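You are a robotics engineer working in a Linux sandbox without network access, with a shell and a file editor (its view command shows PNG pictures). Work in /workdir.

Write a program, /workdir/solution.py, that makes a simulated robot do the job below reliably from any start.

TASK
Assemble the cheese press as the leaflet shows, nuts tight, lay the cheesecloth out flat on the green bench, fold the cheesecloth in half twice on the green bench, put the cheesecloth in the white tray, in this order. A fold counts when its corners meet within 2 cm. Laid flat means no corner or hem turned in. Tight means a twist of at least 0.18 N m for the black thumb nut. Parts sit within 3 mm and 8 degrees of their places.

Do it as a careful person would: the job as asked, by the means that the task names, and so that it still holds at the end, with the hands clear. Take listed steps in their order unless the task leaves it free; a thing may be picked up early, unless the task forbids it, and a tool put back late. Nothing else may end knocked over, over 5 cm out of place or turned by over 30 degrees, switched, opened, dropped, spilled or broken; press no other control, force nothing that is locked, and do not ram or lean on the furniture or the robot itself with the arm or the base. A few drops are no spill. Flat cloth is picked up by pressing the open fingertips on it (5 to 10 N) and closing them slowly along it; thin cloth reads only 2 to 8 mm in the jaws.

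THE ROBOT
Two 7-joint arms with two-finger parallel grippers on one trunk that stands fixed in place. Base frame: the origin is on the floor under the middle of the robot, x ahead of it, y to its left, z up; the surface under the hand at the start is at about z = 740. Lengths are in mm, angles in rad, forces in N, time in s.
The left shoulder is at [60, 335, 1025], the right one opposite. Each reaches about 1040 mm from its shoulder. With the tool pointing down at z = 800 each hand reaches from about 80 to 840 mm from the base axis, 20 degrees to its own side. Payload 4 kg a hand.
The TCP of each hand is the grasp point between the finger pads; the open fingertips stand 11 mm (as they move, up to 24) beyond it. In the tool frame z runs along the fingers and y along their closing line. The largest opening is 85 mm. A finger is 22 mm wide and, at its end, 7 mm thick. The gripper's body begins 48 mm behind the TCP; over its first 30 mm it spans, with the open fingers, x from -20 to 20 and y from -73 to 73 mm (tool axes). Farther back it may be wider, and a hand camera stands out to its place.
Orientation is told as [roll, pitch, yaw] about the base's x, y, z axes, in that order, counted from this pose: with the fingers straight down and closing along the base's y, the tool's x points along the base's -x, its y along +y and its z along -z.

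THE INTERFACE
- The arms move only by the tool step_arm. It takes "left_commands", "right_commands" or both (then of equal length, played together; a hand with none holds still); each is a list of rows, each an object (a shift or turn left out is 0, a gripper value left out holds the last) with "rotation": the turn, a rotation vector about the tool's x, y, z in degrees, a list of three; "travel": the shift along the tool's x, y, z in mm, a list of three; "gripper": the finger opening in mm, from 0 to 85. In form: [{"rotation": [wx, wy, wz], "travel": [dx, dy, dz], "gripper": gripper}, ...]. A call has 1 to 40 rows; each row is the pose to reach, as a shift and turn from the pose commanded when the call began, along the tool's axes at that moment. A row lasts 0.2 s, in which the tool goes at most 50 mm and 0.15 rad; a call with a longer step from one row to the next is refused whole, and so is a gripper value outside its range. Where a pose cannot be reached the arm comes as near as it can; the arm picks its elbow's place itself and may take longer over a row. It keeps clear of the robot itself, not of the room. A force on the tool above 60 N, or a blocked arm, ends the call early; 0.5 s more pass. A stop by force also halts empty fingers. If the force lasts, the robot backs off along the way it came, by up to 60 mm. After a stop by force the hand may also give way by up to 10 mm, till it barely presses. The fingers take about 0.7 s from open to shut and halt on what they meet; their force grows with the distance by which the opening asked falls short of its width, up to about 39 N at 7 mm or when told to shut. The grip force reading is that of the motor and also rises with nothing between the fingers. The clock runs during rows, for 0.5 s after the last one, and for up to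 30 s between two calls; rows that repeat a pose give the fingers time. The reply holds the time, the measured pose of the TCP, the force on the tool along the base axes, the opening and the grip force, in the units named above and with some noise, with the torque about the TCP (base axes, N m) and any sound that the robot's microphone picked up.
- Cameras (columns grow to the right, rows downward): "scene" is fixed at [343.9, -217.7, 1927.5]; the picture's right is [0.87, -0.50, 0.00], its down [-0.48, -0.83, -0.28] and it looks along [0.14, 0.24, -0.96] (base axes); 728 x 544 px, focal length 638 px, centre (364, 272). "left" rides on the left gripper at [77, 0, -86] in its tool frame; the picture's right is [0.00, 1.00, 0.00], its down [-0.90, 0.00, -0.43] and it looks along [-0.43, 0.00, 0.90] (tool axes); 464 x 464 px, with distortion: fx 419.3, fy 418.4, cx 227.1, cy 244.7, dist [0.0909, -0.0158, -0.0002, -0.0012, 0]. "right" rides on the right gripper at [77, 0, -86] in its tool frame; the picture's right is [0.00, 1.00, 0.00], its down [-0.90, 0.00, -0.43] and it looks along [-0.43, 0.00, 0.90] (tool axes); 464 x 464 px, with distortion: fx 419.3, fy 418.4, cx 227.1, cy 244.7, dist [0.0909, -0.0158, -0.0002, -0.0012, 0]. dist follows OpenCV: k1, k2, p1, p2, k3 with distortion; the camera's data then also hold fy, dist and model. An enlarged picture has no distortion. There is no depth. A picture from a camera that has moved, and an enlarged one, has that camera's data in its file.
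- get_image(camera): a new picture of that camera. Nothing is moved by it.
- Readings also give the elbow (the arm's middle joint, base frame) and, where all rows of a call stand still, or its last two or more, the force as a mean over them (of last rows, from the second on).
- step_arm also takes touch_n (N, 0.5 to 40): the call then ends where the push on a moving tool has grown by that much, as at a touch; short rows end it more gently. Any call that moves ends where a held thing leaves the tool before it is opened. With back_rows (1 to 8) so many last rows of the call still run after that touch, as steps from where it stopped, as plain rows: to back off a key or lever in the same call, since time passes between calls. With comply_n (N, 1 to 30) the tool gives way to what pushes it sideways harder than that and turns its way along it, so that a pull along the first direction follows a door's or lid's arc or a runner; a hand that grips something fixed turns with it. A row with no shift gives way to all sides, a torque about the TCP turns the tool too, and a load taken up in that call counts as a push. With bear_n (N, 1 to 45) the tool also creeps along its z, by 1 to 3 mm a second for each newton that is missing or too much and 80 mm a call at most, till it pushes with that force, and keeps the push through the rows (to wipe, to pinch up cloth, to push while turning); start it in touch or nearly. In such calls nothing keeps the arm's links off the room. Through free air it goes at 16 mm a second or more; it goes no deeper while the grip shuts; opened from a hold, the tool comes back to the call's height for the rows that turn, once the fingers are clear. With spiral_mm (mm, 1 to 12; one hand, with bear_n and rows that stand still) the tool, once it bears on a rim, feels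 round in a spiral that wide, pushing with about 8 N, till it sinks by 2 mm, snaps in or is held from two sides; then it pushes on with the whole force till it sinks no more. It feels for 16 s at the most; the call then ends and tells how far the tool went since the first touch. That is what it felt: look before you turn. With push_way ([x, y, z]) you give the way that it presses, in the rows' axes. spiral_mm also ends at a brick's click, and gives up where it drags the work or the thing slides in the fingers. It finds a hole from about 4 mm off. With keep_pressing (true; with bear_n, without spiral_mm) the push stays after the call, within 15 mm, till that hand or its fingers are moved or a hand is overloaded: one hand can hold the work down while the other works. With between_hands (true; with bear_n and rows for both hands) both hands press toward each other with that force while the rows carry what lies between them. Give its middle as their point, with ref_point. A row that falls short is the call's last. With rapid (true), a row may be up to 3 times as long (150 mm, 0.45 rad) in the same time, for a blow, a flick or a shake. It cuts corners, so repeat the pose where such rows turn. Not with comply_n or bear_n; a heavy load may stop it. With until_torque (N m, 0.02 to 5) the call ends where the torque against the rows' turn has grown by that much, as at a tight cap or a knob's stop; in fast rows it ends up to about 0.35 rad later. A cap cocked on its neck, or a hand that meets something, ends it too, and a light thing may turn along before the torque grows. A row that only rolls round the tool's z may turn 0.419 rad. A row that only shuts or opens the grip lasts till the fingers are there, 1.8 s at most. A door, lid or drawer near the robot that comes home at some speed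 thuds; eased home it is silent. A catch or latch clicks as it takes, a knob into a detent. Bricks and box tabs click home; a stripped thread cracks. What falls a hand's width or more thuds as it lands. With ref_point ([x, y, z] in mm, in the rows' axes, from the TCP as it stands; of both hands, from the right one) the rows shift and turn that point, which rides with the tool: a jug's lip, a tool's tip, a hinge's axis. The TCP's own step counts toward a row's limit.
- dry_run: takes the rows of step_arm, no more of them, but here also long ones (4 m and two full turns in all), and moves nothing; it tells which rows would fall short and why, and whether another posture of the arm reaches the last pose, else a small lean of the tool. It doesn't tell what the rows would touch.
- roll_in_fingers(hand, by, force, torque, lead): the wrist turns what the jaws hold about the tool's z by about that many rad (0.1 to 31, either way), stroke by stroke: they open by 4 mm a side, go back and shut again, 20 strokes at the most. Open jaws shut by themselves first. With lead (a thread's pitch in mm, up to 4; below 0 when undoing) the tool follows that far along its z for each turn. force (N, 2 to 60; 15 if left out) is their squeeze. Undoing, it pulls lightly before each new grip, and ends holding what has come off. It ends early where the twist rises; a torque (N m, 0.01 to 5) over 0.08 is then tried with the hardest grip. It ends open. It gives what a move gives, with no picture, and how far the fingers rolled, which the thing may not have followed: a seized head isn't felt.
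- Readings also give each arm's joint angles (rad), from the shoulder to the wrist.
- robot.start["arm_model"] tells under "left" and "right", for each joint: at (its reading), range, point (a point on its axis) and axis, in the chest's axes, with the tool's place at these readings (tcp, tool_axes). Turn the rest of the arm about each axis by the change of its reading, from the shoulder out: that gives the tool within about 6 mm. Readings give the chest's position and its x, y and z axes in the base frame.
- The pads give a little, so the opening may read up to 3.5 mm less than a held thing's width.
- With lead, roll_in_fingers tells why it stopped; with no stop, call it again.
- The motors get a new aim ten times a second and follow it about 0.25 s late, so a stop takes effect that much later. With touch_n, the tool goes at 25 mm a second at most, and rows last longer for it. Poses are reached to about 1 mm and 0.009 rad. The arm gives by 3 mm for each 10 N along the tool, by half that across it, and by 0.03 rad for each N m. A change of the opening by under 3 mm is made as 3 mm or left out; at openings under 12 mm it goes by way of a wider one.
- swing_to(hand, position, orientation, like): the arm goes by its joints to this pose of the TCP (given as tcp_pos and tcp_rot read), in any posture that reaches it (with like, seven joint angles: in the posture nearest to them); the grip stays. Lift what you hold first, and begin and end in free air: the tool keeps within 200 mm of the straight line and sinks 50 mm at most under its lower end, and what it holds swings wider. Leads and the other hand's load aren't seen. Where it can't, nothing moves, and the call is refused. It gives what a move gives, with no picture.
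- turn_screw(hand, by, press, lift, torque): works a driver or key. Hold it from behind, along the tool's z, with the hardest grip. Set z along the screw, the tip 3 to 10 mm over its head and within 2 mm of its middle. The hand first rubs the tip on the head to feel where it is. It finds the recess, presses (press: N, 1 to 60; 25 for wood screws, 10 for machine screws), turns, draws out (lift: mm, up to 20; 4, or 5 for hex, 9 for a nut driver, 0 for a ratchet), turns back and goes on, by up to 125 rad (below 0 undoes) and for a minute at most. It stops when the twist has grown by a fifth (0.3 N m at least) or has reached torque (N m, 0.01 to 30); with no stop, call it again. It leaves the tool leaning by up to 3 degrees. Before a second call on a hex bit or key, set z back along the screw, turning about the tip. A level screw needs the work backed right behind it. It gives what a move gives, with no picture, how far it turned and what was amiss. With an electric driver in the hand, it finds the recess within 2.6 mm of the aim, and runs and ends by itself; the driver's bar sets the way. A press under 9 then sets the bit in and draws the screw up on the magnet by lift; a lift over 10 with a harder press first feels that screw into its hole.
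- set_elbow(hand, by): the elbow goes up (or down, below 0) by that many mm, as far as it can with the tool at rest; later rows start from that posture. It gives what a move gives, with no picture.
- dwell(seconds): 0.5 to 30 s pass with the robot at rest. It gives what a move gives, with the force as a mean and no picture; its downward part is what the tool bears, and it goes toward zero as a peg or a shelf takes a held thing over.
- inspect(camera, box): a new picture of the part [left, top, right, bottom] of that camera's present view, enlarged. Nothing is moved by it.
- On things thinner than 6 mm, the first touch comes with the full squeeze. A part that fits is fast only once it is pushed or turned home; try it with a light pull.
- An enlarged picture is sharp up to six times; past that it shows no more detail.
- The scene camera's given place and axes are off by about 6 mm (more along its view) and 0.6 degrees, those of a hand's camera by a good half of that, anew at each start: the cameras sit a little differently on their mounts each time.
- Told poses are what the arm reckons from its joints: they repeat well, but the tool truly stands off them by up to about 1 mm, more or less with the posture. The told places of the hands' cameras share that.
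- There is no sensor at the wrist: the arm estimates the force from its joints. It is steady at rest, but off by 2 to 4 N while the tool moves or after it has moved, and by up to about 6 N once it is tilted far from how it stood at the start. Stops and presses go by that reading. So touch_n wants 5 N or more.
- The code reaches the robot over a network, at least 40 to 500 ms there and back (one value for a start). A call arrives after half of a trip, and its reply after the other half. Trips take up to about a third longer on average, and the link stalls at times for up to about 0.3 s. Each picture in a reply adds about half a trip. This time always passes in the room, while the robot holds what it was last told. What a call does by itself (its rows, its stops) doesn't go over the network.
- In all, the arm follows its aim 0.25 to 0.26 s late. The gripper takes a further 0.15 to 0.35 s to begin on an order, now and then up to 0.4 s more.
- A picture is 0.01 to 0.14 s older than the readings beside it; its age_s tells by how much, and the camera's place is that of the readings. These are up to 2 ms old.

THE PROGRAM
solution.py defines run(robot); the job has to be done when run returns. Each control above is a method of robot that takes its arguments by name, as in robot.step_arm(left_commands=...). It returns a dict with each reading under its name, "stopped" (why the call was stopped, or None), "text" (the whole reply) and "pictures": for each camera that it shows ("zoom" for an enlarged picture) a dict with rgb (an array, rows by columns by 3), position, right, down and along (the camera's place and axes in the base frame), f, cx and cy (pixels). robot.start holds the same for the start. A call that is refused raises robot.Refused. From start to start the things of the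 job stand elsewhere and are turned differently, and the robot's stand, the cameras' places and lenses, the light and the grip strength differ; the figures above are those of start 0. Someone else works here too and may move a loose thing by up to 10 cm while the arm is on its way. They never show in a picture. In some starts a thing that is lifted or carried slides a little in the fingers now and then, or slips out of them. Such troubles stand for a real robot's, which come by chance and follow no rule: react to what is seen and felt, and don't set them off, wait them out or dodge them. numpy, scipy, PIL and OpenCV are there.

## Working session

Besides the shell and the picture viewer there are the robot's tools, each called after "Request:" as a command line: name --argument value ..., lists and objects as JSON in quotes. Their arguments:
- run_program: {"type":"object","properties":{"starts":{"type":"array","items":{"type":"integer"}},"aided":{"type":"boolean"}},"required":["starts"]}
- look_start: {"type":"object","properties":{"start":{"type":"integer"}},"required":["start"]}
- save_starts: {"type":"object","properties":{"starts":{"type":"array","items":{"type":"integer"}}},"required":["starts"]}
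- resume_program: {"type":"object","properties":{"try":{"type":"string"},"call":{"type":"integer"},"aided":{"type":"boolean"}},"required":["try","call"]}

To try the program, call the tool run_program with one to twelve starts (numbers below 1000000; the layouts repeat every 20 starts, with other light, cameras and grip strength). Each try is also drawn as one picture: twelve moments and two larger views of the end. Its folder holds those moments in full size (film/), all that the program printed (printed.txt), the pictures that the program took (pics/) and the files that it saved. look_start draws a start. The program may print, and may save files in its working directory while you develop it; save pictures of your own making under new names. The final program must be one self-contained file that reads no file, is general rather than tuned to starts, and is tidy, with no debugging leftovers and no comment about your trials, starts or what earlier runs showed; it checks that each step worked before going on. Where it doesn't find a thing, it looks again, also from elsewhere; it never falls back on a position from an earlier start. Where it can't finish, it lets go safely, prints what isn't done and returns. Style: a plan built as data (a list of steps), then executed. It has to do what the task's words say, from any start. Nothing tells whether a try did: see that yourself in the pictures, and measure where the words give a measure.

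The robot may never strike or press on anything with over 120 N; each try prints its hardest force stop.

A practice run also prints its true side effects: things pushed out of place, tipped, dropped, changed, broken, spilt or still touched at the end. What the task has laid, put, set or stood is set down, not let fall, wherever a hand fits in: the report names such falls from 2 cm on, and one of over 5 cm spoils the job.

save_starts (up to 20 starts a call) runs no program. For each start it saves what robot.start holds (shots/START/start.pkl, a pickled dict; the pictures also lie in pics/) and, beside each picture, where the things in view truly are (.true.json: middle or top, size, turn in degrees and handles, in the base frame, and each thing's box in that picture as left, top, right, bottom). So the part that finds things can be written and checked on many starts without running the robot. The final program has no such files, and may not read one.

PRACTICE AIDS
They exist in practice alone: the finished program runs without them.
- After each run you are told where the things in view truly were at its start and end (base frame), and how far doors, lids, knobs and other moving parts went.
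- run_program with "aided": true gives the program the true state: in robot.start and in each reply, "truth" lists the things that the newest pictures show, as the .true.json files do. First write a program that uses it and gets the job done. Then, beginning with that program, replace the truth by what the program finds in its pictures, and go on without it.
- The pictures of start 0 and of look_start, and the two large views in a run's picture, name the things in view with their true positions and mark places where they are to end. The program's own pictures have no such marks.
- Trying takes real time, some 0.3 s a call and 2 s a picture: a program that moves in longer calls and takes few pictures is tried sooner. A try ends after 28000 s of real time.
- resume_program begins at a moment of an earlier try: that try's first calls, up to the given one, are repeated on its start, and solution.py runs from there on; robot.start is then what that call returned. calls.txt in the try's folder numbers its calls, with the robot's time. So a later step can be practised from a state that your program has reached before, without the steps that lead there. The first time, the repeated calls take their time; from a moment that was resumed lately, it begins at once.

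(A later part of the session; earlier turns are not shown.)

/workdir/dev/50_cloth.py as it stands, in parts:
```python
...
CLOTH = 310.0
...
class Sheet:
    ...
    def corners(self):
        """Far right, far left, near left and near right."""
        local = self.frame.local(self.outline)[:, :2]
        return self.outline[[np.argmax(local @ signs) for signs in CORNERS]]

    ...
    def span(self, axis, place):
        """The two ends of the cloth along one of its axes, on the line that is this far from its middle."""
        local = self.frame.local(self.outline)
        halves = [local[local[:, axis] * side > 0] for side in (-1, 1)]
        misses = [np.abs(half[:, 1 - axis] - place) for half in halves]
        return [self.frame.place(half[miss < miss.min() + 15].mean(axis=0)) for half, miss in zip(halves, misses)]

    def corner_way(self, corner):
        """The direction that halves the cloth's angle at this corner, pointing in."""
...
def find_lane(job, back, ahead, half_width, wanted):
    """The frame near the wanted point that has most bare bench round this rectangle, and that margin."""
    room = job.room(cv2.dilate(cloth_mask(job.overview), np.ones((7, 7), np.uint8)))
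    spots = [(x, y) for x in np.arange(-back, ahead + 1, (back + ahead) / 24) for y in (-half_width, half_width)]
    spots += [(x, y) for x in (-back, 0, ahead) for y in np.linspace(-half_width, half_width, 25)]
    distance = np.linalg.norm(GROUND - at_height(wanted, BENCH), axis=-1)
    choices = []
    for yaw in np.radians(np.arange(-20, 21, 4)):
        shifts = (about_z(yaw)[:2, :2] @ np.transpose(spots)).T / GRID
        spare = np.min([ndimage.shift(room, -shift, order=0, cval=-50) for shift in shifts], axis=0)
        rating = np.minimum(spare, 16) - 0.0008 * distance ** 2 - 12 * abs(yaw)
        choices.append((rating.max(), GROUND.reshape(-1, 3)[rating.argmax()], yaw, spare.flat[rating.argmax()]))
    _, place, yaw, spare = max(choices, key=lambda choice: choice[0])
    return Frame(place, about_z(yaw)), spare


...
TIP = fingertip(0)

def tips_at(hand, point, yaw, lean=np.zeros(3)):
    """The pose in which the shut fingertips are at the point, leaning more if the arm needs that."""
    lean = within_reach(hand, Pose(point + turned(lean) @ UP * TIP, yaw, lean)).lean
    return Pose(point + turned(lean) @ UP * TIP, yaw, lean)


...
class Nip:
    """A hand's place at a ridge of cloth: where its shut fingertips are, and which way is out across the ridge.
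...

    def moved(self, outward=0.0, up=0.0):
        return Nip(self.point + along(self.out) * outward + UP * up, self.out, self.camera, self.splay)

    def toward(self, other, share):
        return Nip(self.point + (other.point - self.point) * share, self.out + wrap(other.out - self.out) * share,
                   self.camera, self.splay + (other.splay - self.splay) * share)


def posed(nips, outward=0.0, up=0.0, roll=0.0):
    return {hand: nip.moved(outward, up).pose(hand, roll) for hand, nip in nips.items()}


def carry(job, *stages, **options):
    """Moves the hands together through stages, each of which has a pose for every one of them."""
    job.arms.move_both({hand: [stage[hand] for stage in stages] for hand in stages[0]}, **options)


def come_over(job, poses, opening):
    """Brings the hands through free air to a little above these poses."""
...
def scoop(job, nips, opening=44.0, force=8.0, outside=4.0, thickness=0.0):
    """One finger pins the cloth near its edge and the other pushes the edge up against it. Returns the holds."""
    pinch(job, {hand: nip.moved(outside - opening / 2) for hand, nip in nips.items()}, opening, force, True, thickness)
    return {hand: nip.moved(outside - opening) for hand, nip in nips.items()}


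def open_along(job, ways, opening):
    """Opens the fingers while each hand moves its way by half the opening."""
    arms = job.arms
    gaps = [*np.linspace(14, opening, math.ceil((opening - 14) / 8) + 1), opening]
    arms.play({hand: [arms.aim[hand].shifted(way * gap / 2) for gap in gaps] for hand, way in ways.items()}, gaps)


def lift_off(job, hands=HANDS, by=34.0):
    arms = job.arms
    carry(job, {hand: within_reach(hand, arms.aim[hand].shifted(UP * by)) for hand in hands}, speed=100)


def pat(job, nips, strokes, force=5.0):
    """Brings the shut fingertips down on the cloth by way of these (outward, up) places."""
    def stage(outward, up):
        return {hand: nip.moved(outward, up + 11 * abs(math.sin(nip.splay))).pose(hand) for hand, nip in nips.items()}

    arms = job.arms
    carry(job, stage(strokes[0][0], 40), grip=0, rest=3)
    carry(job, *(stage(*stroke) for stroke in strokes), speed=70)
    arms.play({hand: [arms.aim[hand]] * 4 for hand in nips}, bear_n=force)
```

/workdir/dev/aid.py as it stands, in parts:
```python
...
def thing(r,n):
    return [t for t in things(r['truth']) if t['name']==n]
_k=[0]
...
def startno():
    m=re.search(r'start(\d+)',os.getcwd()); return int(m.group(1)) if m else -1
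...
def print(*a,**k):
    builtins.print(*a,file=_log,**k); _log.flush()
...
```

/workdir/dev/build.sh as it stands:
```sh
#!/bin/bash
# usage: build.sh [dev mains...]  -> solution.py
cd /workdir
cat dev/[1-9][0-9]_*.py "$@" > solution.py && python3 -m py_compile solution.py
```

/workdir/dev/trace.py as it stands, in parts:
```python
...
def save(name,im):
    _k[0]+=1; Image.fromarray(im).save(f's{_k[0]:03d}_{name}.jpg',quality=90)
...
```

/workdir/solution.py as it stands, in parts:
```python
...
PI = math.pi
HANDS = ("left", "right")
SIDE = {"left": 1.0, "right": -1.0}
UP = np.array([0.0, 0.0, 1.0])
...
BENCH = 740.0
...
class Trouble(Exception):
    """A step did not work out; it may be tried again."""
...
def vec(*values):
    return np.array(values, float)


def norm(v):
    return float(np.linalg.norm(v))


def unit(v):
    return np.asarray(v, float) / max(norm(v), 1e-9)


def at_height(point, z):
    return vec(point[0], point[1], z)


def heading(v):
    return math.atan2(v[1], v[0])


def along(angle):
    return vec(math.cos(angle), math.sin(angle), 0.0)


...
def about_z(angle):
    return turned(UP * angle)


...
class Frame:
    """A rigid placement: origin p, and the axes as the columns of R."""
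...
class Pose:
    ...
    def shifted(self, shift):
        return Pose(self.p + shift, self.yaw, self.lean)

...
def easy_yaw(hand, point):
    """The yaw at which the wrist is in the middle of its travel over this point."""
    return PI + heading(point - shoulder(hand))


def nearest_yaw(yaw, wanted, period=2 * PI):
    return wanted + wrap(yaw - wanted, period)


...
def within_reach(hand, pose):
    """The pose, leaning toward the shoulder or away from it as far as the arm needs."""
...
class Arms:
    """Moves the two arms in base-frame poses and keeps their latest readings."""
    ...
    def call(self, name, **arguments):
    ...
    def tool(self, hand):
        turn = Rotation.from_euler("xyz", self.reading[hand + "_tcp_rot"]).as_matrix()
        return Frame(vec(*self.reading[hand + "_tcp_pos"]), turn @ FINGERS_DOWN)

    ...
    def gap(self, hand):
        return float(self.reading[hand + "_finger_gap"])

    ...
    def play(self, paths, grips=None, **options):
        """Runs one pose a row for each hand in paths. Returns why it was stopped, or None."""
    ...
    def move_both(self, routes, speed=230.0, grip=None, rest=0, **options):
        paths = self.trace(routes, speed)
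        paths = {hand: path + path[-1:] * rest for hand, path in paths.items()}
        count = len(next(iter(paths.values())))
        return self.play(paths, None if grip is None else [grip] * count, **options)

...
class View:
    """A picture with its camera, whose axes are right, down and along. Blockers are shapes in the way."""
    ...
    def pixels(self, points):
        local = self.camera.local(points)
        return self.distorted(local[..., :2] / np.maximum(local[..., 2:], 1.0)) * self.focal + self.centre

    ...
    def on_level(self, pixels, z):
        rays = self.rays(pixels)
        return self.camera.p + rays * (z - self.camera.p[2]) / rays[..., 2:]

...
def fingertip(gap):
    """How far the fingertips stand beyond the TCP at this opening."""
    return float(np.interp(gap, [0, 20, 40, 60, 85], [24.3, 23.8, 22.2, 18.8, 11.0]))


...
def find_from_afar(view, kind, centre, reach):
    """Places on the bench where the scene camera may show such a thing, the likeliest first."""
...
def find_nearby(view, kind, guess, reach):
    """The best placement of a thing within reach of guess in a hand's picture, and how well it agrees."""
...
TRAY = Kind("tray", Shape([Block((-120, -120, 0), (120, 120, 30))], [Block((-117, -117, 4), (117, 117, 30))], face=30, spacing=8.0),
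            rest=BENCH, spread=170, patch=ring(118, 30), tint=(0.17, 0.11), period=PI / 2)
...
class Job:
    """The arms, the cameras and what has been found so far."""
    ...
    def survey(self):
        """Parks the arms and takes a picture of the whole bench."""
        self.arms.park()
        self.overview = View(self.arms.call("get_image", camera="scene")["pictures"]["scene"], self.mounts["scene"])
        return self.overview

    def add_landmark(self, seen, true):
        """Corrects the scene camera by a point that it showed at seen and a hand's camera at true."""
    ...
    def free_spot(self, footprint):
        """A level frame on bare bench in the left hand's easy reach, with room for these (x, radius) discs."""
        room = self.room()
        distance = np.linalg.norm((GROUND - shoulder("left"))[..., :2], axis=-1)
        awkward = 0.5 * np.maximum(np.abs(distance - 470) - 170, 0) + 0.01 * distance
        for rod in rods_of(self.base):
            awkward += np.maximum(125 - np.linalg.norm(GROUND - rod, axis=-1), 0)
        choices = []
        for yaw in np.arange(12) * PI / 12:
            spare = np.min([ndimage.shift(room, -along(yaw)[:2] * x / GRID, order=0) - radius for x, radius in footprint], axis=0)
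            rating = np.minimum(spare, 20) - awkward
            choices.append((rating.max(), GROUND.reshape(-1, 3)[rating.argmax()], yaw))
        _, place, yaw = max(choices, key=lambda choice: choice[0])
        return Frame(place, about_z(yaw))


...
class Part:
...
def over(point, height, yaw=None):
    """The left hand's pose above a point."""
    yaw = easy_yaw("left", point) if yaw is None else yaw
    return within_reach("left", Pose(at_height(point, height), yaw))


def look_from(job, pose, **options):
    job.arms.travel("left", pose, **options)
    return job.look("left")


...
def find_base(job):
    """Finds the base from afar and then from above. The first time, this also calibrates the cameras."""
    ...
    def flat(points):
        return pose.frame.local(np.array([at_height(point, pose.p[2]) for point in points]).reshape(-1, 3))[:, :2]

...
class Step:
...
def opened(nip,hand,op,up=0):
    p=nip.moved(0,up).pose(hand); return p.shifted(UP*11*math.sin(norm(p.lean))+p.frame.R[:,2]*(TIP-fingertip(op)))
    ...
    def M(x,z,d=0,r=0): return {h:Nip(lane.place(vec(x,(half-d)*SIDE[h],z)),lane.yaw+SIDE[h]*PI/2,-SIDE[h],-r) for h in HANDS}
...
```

View /workdir/v/a.png

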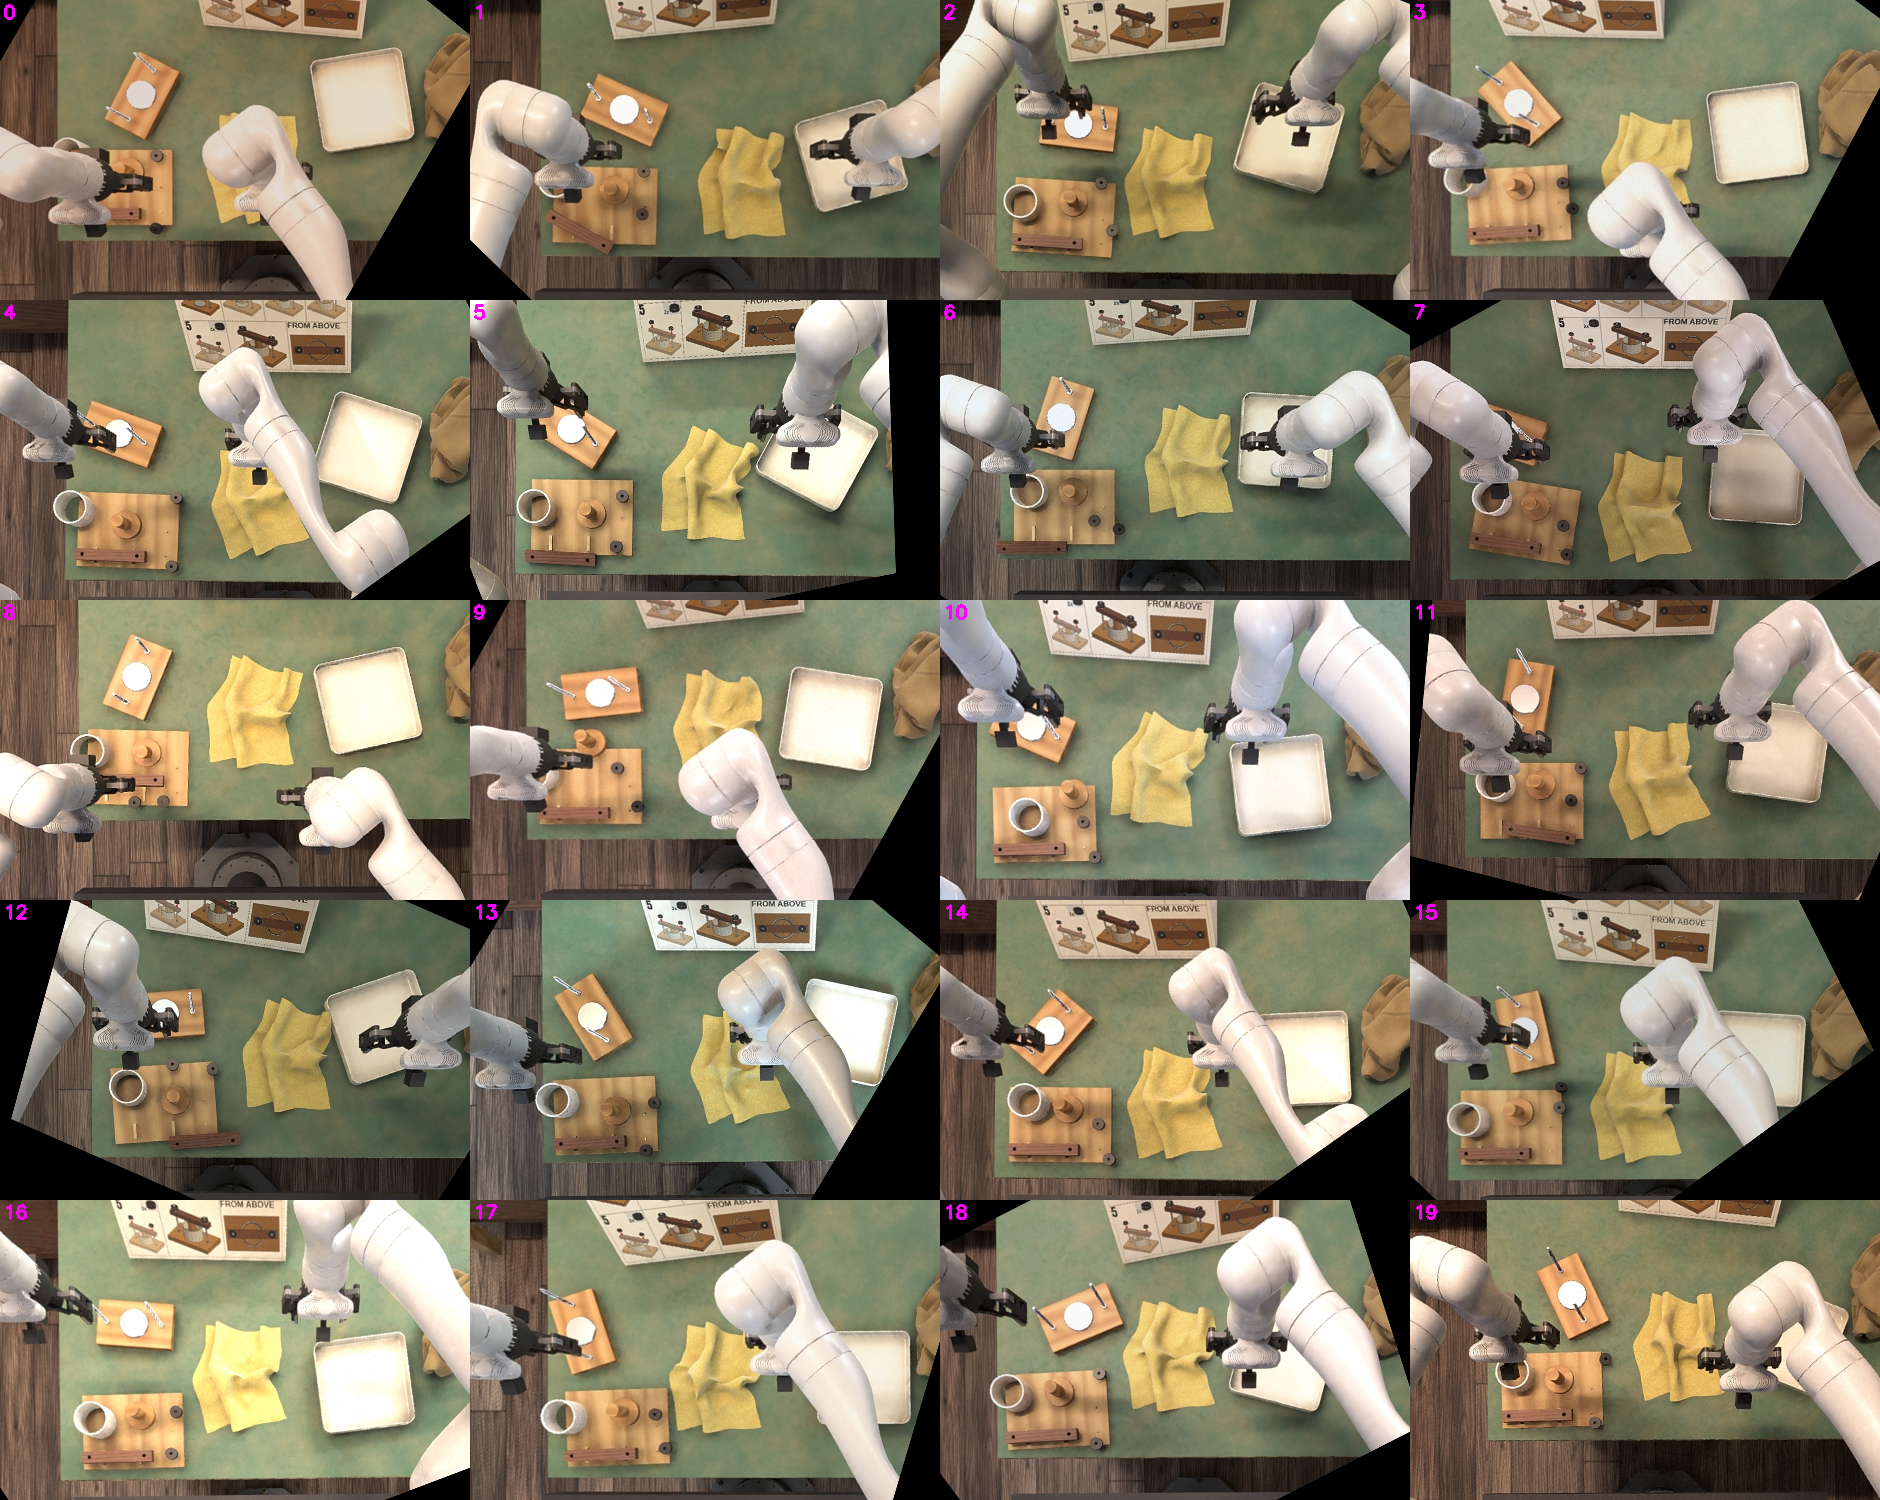

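```bash
cd /workdir; cp dev/50_cloth.py dev/old2_50_cloth.txt; python3 - <<'E'
s=open('dev/50_cloth.py').read()
i=s.index('def pat(job')
s=s[:i]
s=s.replace('''def tips_at(hand, point, yaw, lean=np.zeros(3)):''','''def tips_at(hand, point, yaw, lean=np.zeros(3)):''')
s=s.replace('''    def moved(self, outward=0.0, up=0.0):''','''    def opened(self, hand, gap):
        """The pose in which the lowest edges of the open fingers are at the nip's height."""
        pose = self.pose(hand)
        return pose.shifted(UP * 11 * math.sin(norm(pose.lean)) + pose.frame.R[:, 2] * (TIP - fingertip(gap)))

    def moved(self, outward=0.0, up=0.0):''')
s=s.replace('''    """The frame near the wanted point that has most bare bench round this rectangle, and that margin."""''','''    """The frame near the wanted point that has most bare bench round this rectangle."""''')
s=s.replace('''yaw, spare.flat[rating.argmax()]))
    _, place, yaw, spare = max(choices, key=lambda choice: choice[0])
    return Frame(place, about_z(yaw)), spare''','''yaw))
    _, place, yaw = max(choices, key=lambda choice: choice[0])
    return Frame(place, about_z(yaw))''')
s+='''def bear_down(job, hands, force):
    job.arms.play({hand: [job.arms.aim[hand]] * 4 for hand in hands}, bear_n=force)


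def wipe_outward(job, nips, first, last, force=6.0):
    """The fingers press at the nips, open by first. The inner one stays there while the outer one wipes outward."""
    def pose(hand, gap):
        return nips[hand].moved((gap - first) / 2).opened(hand, gap)

    arms = job.arms
    bear_down(job, nips, force)
    start = max(first + 6, 13)
    gaps = [*np.linspace(start, last, math.ceil((last - start) / 6) + 1), last, last]
    arms.play({hand: [pose(hand, gap).shifted(arms.aim[hand].p - pose(hand, first).p) for gap in gaps] for hand in nips},
              gaps, bear_n=force)
    lift_off(job, nips)
'''
open('dev/50_cloth.py','w').write(s)
E
cat > dev/60_fold.py <<'E'


# ---------------------------------------------------------------- the cloth: laying it flat

FLAT_SPOT = vec(480, 0, 0)
STRIP_SPOT = vec(420, 0, 0)
TRAY_AREA = vec(560, -320, BENCH), 240


def see_tray(job):
    for tray in find_from_afar(job.overview, TRAY, *TRAY_AREA)[:1]:
        return tray
    raise Trouble("the tray was not found")


def find_tray(job):
    """Looks at the tray from afar and from near by, which calibrates the scene camera for that side of the bench."""
    job.survey()
    seen = see_tray(job)
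    rim = sorted((vec(a, b, 30) for a in (-120, 120) for b in (-120, 120)), key=lambda corner: -seen.place(corner)[1])[:2]
    spot = seen.place(np.mean(rim, axis=0))
    yaw = easy_yaw("left", spot)
    view = look_from(job, over(spot + along(yaw) * 45, 1000, yaw))
    frame, rating = find_nearby(view, TRAY, seen, 25)
    if rating < 0.4:
        raise Trouble("the tray cannot be made out")
    for corner in rim:
        job.add_landmark(job.scene.on_level(job.overview.pixels(seen.place(corner)), BENCH + 30), frame.place(corner))


def draw_out(job, sheet):
    """Hangs the cloth by its near corners and draws it along the bench. Returns where the hands let it go."""
    def line(x, z, slack=0.0, splay=0.0):
        return {hand: Nip(lane.place(vec(x, (CLOTH / 2 - 36 - slack) * side, z)), lane.yaw + side * PI / 2, -side, splay)
                for hand, side in SIDE.items()}

    lane = find_lane(job, 160, 175, 157, FLAT_SPOT)
    nips = {}
    for hand, corner in zip(HANDS, sheet.corners[2:]):
        out = sheet.corner_way(corner) + PI - SIDE[hand] * PI / 4
        nips[hand] = Nip(at_height(corner, BENCH) + along(out - SIDE[hand] * PI / 2) * 6, out, -SIDE[hand])
    held = scoop(job, nips, opening=40, force=7, outside=3)
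    near = lane.local(np.mean([nip.point for nip in held.values()], axis=0))[0]
    carry(job, posed(held, up=36), speed=100)
    carry(job, *map(posed, (line(near + 40, 135, 5), line(40, 320), line(200, 320, splay=-0.2))), speed=200, rest=1)
    check_holding(job)
    carry(job, *map(posed, (line(200, 296, splay=-0.2), line(-20, 46), line(-70, 13), line(-141, 11))), speed=150, rest=1)
    carry(job, posed(line(-146, 8)), speed=80)
    open_along(job, {hand: lane.R[:, 1] * side for hand, side in SIDE.items()}, 46)
    lift_off(job)
    return line(-146, 0)


def smooth_corner(job, sheet, hand, nip):
    """Wipes out the ridge that the hand has left at its corner, if the corner has not sprung out by itself."""
    local = Frame(nip.point, about_z(nip.out)).local(sheet.outline)
    reach = local[np.abs(local[:, 1] + 4 * nip.camera) < 9, 0].max(initial=0)
    if not 5 < reach < 30:
        return
    astride = {face: nip.moved(reach + face - 15) for face in (8, -9)}
    come_over(job, {hand: astride[8].opened(hand, 30)}, 30)
    carry(job, {hand: astride[8].moved(up=21).opened(hand, 30)}, speed=100, rest=2)
    carry(job, *({hand: astride[-9].moved(up=up).opened(hand, 30)} for up in (4, 1)), speed=60)
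    wipe_outward(job, {hand: astride[-9]}, 30, 30 + min(46 - reach, 42))


def pull_taut(job, sheet):
    """Presses on the far left and near right corners and slides them apart."""
    inward = -sheet.frame.R[:, 0] - sheet.frame.R[:, 1]
    spots = {"left": sheet.corners[1] + inward * 14, "right": sheet.corners[3] - inward * 8}
    apart = unit(spots["left"] - spots["right"])
    poses = {hand: tips_at(hand, at_height(spot, BENCH), easy_yaw(hand, spot)) for hand, spot in spots.items()}
    come_over(job, poses, 0)
    carry(job, *({hand: pose.shifted(UP * up) for hand, pose in poses.items()} for up in (20, 8, 3)), grip=0)
    bear_down(job, HANDS, 5)
    job.arms.play({hand: [job.arms.aim[hand].shifted(apart * side * way) for way in (*np.linspace(2.8, 14, 5), 14)]
                   for hand, side in SIDE.items()}, bear_n=5)
    lift_off(job)


def lay_flat(job):
    ends = draw_out(job, see_cloth(job))
    smooth_corner(job, see_cloth(job), "right", ends["right"])
    pull_taut(job, see_cloth(job))


# ---------------------------------------------------------------- the cloth: folding it and putting it away

def fold_once(job):
    """Hangs the cloth by its middle line, so that the halves fall together, and lays it down away from the robot."""
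    def line(frame, x, z, roll=0.0, half=130):
        return {hand: Nip(frame.place(vec(x, half * side, z)), frame.yaw, -side).pose(hand, -0.55 * roll)
                for hand, side in SIDE.items()}

    sheet = see_cloth(job)
    strip = find_lane(job, 105, 100, 172, STRIP_SPOT)
    left, right = (np.mean(sheet.span(0, y), axis=0) for y in (122, -122))
    middle = Frame(at_height((left + right) / 2, BENCH + 2), about_z((heading(left - right) - PI / 2 + sheet.frame.yaw) / 2))
    pinch(job, {hand: Nip(middle.place(vec(0, 128 * side, 0)), middle.yaw, -side) for hand, side in SIDE.items()}, 48, 8)
    hang, end = CLOTH / 2 - 16, CLOTH / 4 - 24
    carry(job, line(middle, 0, 23), line(middle, 0, hang + 49), speed=130)
    carry(job, line(strip, end - hang - 85, hang + 51), speed=130, rest=2)
    check_holding(job)
    carry(job, line(strip, end - hang - 85, hang - 2), line(strip, end - hang - 15, hang - 27),
          line(strip, end - 50, 45, 0.7), line(strip, end - 12, 12, 1), line(strip, end, 8, 1), speed=120, rest=1)
    ahead, aims = strip.R[:, 0], job.arms.aim
    open_along(job, dict.fromkeys(HANDS, ahead + UP * 0.52), 30)
    carry(job, *({hand: within_reach(hand, aims[hand].shifted(shift)) for hand in HANDS}
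                 for shift in (ahead * 14, ahead * 24 + UP * 30)), speed=100)


def fold_again(job, opening=44, outside=5, short=38):
    """Carries the right end of the strip over onto its left end and smooths it down there."""
    def end(far, near):
        inward = unit(near - far)
        return {"left": Nip(at_height(far + inward * 18, BENCH), sheet.frame.yaw - PI / 2, 1, 0.2),
                "right": Nip(at_height(near - inward * 16, BENCH), sheet.frame.yaw - PI / 2, 1, -0.28)}

    def stage(share, up):
        return posed({hand: held[hand].toward(goals[hand].moved(short), share) for hand in HANDS}, up=up)

    sheet = see_cloth(job)
    far_right, far_left, near_left, near_right = sheet.corners
    goals = end(far_left, near_left)
    held = scoop(job, end(far_right, near_right), opening, force=18, outside=outside, thickness=1.0)
    way = norm(goals["left"].point - held["left"].point) - short
    carry(job, stage(0.04, 18), stage(0.42, 0.42 * way), stage(0.58, 0.42 * way), stage(0.88, 12 + 0.12 * way), speed=110)
    check_holding(job)
    carry(job, stage(1, 12), speed=60, rest=1)
    open_along(job, dict.fromkeys(HANDS, sheet.frame.R[:, 1]), 40)
    lift_off(job)
    behind = {hand: Nip(goal.point, goal.out + PI, -goal.camera, goal.splay).moved(-52) for hand, goal in goals.items()}
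    carry(job, {hand: nip.moved(up=37).opened(hand, 0) for hand, nip in behind.items()}, grip=0, rest=3)
    carry(job, *({hand: nip.moved(up=up).opened(hand, 0) for hand, nip in behind.items()} for up in (13, 7, 4)), speed=100)
    wipe_outward(job, behind, 0, 44)


def put_in_tray(job, opening=44, force=16, thickness=2.5, height=72):
    """Takes the folded cloth by its spine and draws it over the tray's rim, so that its layers trail in order."""
    def place(x, z):
        return {"right": Nip(tray.p + along(way) * x + UP * z, way, 1).pose("right")}

    sheet = see_cloth(job)
    tray = see_tray(job)
    spine = Nip(at_height(sheet.span(1, 0)[0], BENCH), sheet.frame.yaw - PI / 2, 1)
    way = nearest_yaw(tray.yaw, (spine.out + heading(tray.p - spine.point)) / 2, PI / 2)
    held = scoop(job, {"right": spine}, opening, force, outside=5, thickness=thickness)
    carry(job, posed(held, 12, 22), posed(held, 45, height), speed=70)
    check_holding(job, held)
    carry(job, place(-150, height), place(-70, height), place(0, height - 12), place(35, 30), place(45, 14), speed=80, rest=1)
    check_holding(job, held)
    open_along(job, {"right": along(way)}, 36)
    lift_off(job, held, 70)
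E
cat > dev/cl3.py <<'E'
LAST=[None]
_call2=Arms.call
def _keepreply(self,name,**k):
    r=_call2(self,name,**k)
    if r.get('pictures') and 'truth' in r: LAST[0]=r
    return r
Arms.call=_keepreply
J=[None]
_init=Job.__init__
def _i(self,robot): _init(self,robot); J[0]=self
Job.__init__=_i
def truecorners():
    c=thing(LAST[0],'cheesecloth') if LAST[0] else None; return np.array(c[0]['own_corners']) if c else np.zeros((4,3))
def spreadof(K): return '%d/%d'%tuple(round(max(norm((a-b)[:n]) for a in K for b in K)) for n in(2,3))
def I(v): return np.rint(v).astype(int).tolist()
def zs(job,tag,cam='right'):
    r=job.arms.call('get_image',camera=cam); _k[0]+=1; Image.fromarray(r['pictures'][cam]['rgb']).save(f's{_k[0]:02d}_{tag}.png')
    pickle.dump((r['pictures'][cam],job.arms.tool(cam).p,job.arms.tool(cam).R,job.arms.gap(cam),job.mounts[cam],truecorners()),open(f's{_k[0]:02d}_{tag}.pkl','wb'))
TAG=['']
_zoom=Job.zoom
def _z(self,*a):
    v=_zoom(self,*a); _k[0]+=1; Image.fromarray(v.rgb).save(f's{_k[0]:02d}_z{TAG[0]}.png')
    pickle.dump((LAST[0] and LAST[0]['pictures'].get('zoom'),self.mounts['scene'],truecorners()),open(f's{_k[0]:02d}_z{TAG[0]}.pkl','wb')); return v
Job.zoom=_z
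_ch=check_holding
def check_holding(job,hands=HANDS):
    print(' g',*[job.arms.gap(h) for h in hands])
    if HOLDPICS[0]:
        zs(job,'hold',[*hands][-1]); K=truecorners(); print('  S',spreadof(K),'z',I(K[:,2]-740))
    _ch(job,hands)
HOLDPICS=[False]
_pinch=pinch
def pinch(job,nips,*a,**k):
    K=truecorners(); out=[]
    for n in nips.values():
        D=Frame(n.moved(a[0]/2).point,about_z(n.out)).local(K); out+=[[I(d[:2]) for d in D if norm(d[:2])<35]]
    print(' b',*out); _pinch(job,nips,*a,**k)
_see=see_cloth
def see_cloth(job):
    s=_see(job); K=truecorners(); L=s.frame.local(K); c=thing(LAST[0],'cheesecloth') if LAST[0] else None; t=TAG[0]
    if t=='F0': print('F0',I(s.size),'K',*[I(l) for l in L],'open',c and c[0]['lies_open'])
    if t=='F1': print('F1',I(s.size),'miss',I((K[0]-K[3])@s.frame.R),I((K[1]-K[2])@s.frame.R))
    if t in('F2','T'):
        D=(K-K.mean(0))@s.frame.R; print(t,I(s.size),'SPREAD',spreadof(K),'x',I(D[:,0]),'y',I(D[:,1]),'z',I(K[:,2]-740))
    TAG[0]=''; return s
_sm=smooth_corner
def smooth_corner(job,sheet,hand,nip):
    local = Frame(nip.point, about_z(nip.out)).local(sheet.outline)
    print(' e',round(float((truecorners()[3]-nip.point)@along(nip.out))),round(local[np.abs(local[:, 1] + 4 * nip.camera) < 9, 0].max(initial=0))); _sm(job,sheet,hand,nip)
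def calib(job):
    if not LAST[0]: return
    true=View(job.arms.robot.start['pictures']['scene']); t=(thing(LAST[0],'white tray') or thing(LAST[0],'cloth tray'))
    job.survey(); s=see_tray(job); t=(thing(LAST[0],'white tray') or thing(LAST[0],'cloth tray'))[0]; print('tray err',(s.p-vec(*t.get('centre',t.get('top'))))[:2])
def variant():
    f='/workdir/dev/counter'; v=int(open(f).read()); open(f,'w').write(str(v+1)); return v
E
cat > dev/main_d1.py <<'E'
def run(robot):
    job=Job(robot); g=job.arms; n=startno(); v=VAR.get(n,{})
    print('V',v)
    try:
        find_base(job); find_tray(job); zs(job,'tray','left'); calib(job)
        lay_flat(job)
        TAG[0]='F0'; fold_once(job)
        TAG[0]='F1'; HOLDPICS[0]=True; fold_again(job)
        TAG[0]='F2'; put_in_tray(job,**v)
        TAG[0]='T'; see_cloth(job)
    except Trouble as t:
        print('TROUBLE',t); g.move_both({h:[g.aim[h]]*3 for h in HANDS},grip=40); job.survey()
VAR={213:{},233:dict(opening=30),74:{},94:dict(height=58),76:dict(opening=30,height=85),60:{},63:dict(force=9)}
E
dev/build.sh dev/aid.py dev/cl3.py dev/main_d1.py; cat > /tmp/t.py <<'E'
import runpy,pickle,json,time,glob,numpy as np,os
os.chdir('/tmp'); M=runpy.run_path('/workdir/solution.py')
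for n in range(20):
    S=pickle.load(open(f'/workdir/shots/{n}/start.pkl','rb')); v=M['View'](S['pictures']['scene'])
    T=json.load(open(sorted(glob.glob(f'/workdir/shots/{n}/pics/*scene*.true.json'))[0])); T=T if isinstance(T,list) else T['things']
    t=[t for t in T if 'tray' in t['name']]; t0=time.time(); f=M['find_from_afar'](v,M['TRAY'],*M['TRAY_AREA'])
    print(n,[(x.p[:2].round(),round(np.degrees(x.yaw))) for x in f[:3]],t and (t[0]['name'],t[0].get('centre',t[0].get('top'))[:2],t[0].get('yaw')),round(time.time()-t0,1))
E
python3 /tmp/t.py; python3 dev/mock.py 74
```

```text
0 [(array([ 673., -312.]), 9)] ('cloth tray', [678.0, -311.0], -81.0) 1.4
1 [(array([ 526., -350.]), 16), (array([ 553., -445.]), 15)] ('cloth tray', [523.0, -358.0], -74.0) 1.2
2 [(array([ 571., -270.]), -17), (array([ 544., -268.]), -6), (array([ 512., -253.]), -17)] ('cloth tray', [566.0, -282.0], -106.0) 1.2
3 [(array([ 590., -272.]), 7)] ('cloth tray', [585.0, -265.0], -82.0) 1.2
4 [(array([ 550., -326.]), -18), (array([ 757., -166.]), -1)] ('cloth tray', [564.0, -308.0], -107.0) 1.2
5 [(array([ 536., -268.]), -29)] ('cloth tray', [532.0, -245.0], -118.0) 1.2
6 [(array([ 571., -261.]), -3), (array([ 572., -234.]), -3), (array([ 574., -205.]), -3)] ('cloth tray', [576.0, -262.0], -93.0) 1.2
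7 [(array([ 474., -266.]), -4)] ('cloth tray', [479.0, -266.0], -94.0) 1.2
8 [(array([ 676., -324.]), 13)] ('cloth tray', [673.0, -318.0], -78.0) 1.2
9 [(array([ 628., -308.]), -9), (array([ 598., -303.]), -9)] ('cloth tray', [625.0, -311.0], -99.0) 1.2
10 [(array([ 445., -250.]), 6), (array([ 410., -256.]), 8)] ('cloth tray', [453.0, -253.0], -83.0) 1.4
11 [(array([ 526., -307.]), 2)] ('cloth tray', [538.0, -322.0], -98.0) 1.4
12 [(array([ 601., -358.]), 18), (array([ 582., -302.]), 19)] ('cloth tray', [598.0, -360.0], -71.0) 1.3
13 [(array([ 592., -344.]), -12)] ('cloth tray', [595.0, -349.0], -102.0) 1.2
14 [(array([ 518., -320.]), 3), (array([ 520., -365.]), 7)] ('cloth tray', [527.0, -323.0], -87.0) 1.4
15 [(array([ 519., -273.]), -4)] ('cloth tray', [527.0, -281.0], -94.0) 1.3
16 [(array([ 451., -314.]), 7)] ('cloth tray', [455.0, -320.0], -83.0) 1.3
17 [(array([ 473., -397.]), 0)] ('cloth tray', [472.0, -388.0], -89.0) 1.2
18 [] ('cloth tray', [518.0, -263.0], -105.0) 1.2
19 [] ('cloth tray', [576.0, -362.0], -113.0) 1.3
74 calls 18   #18 get_image:
```

```bash
cd /workdir; sed -i "s|        find_base(job); find_tray(job); zs(job,'tray','left'); calib(job)|        if 'mock' not in os.getcwd(): find_base(job); find_tray(job)\n        zs(job,'tray','left'); calib(job)|" dev/main_d1.py; dev/build.sh dev/aid.py dev/cl3.py dev/main_d1.py; python3 dev/mock.py 74; grep -v '#' /tmp/mock_start74/log.txt | head -30
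```

```text
74 calls 92 T [245, 206] SPREAD 342/342 x [129, 140, -153, -116] y [-89, 96, 105, -112] z [1, 1, 1, 1]
V {}
tray err [ 5.3 11.6]
 b [[-11, 25]] [[13, -15]]
 g 3.0 3.0
 g 3.0 3.0
 e -9 0
F0 [245, 206] K [132, -115, -2] [143, 71, -2] [-149, 79, -2] [-113, -138, -2] open 0.57
 b [] []
 g 3.0 3.0
 g 3.0 3.0
F1 [245, 206] miss [245, 23, 0] [292, -8, 0]
 b [[10, 8]] [[14, -23]]
 g 3.0 3.0
  S 342/342 z [1, 1, 1, 1]
 g 3.0 3.0
  S 342/342 z [1, 1, 1, 1]
F2 [245, 206] SPREAD 342/342 x [129, 140, -153, -116] y [-89, 96, 105, -112] z [1, 1, 1, 1]
 b []
 g 3.0
  S 342/342 z [1, 1, 1, 1]
 g 3.0
  S 342/342 z [1, 1, 1, 1]
 g 3.0
  S 342/342 z [1, 1, 1, 1]
T [245, 206] SPREAD 342/342 x [129, 140, -153, -116] y [-89, 96, 105, -112] z [1, 1, 1, 1]
```

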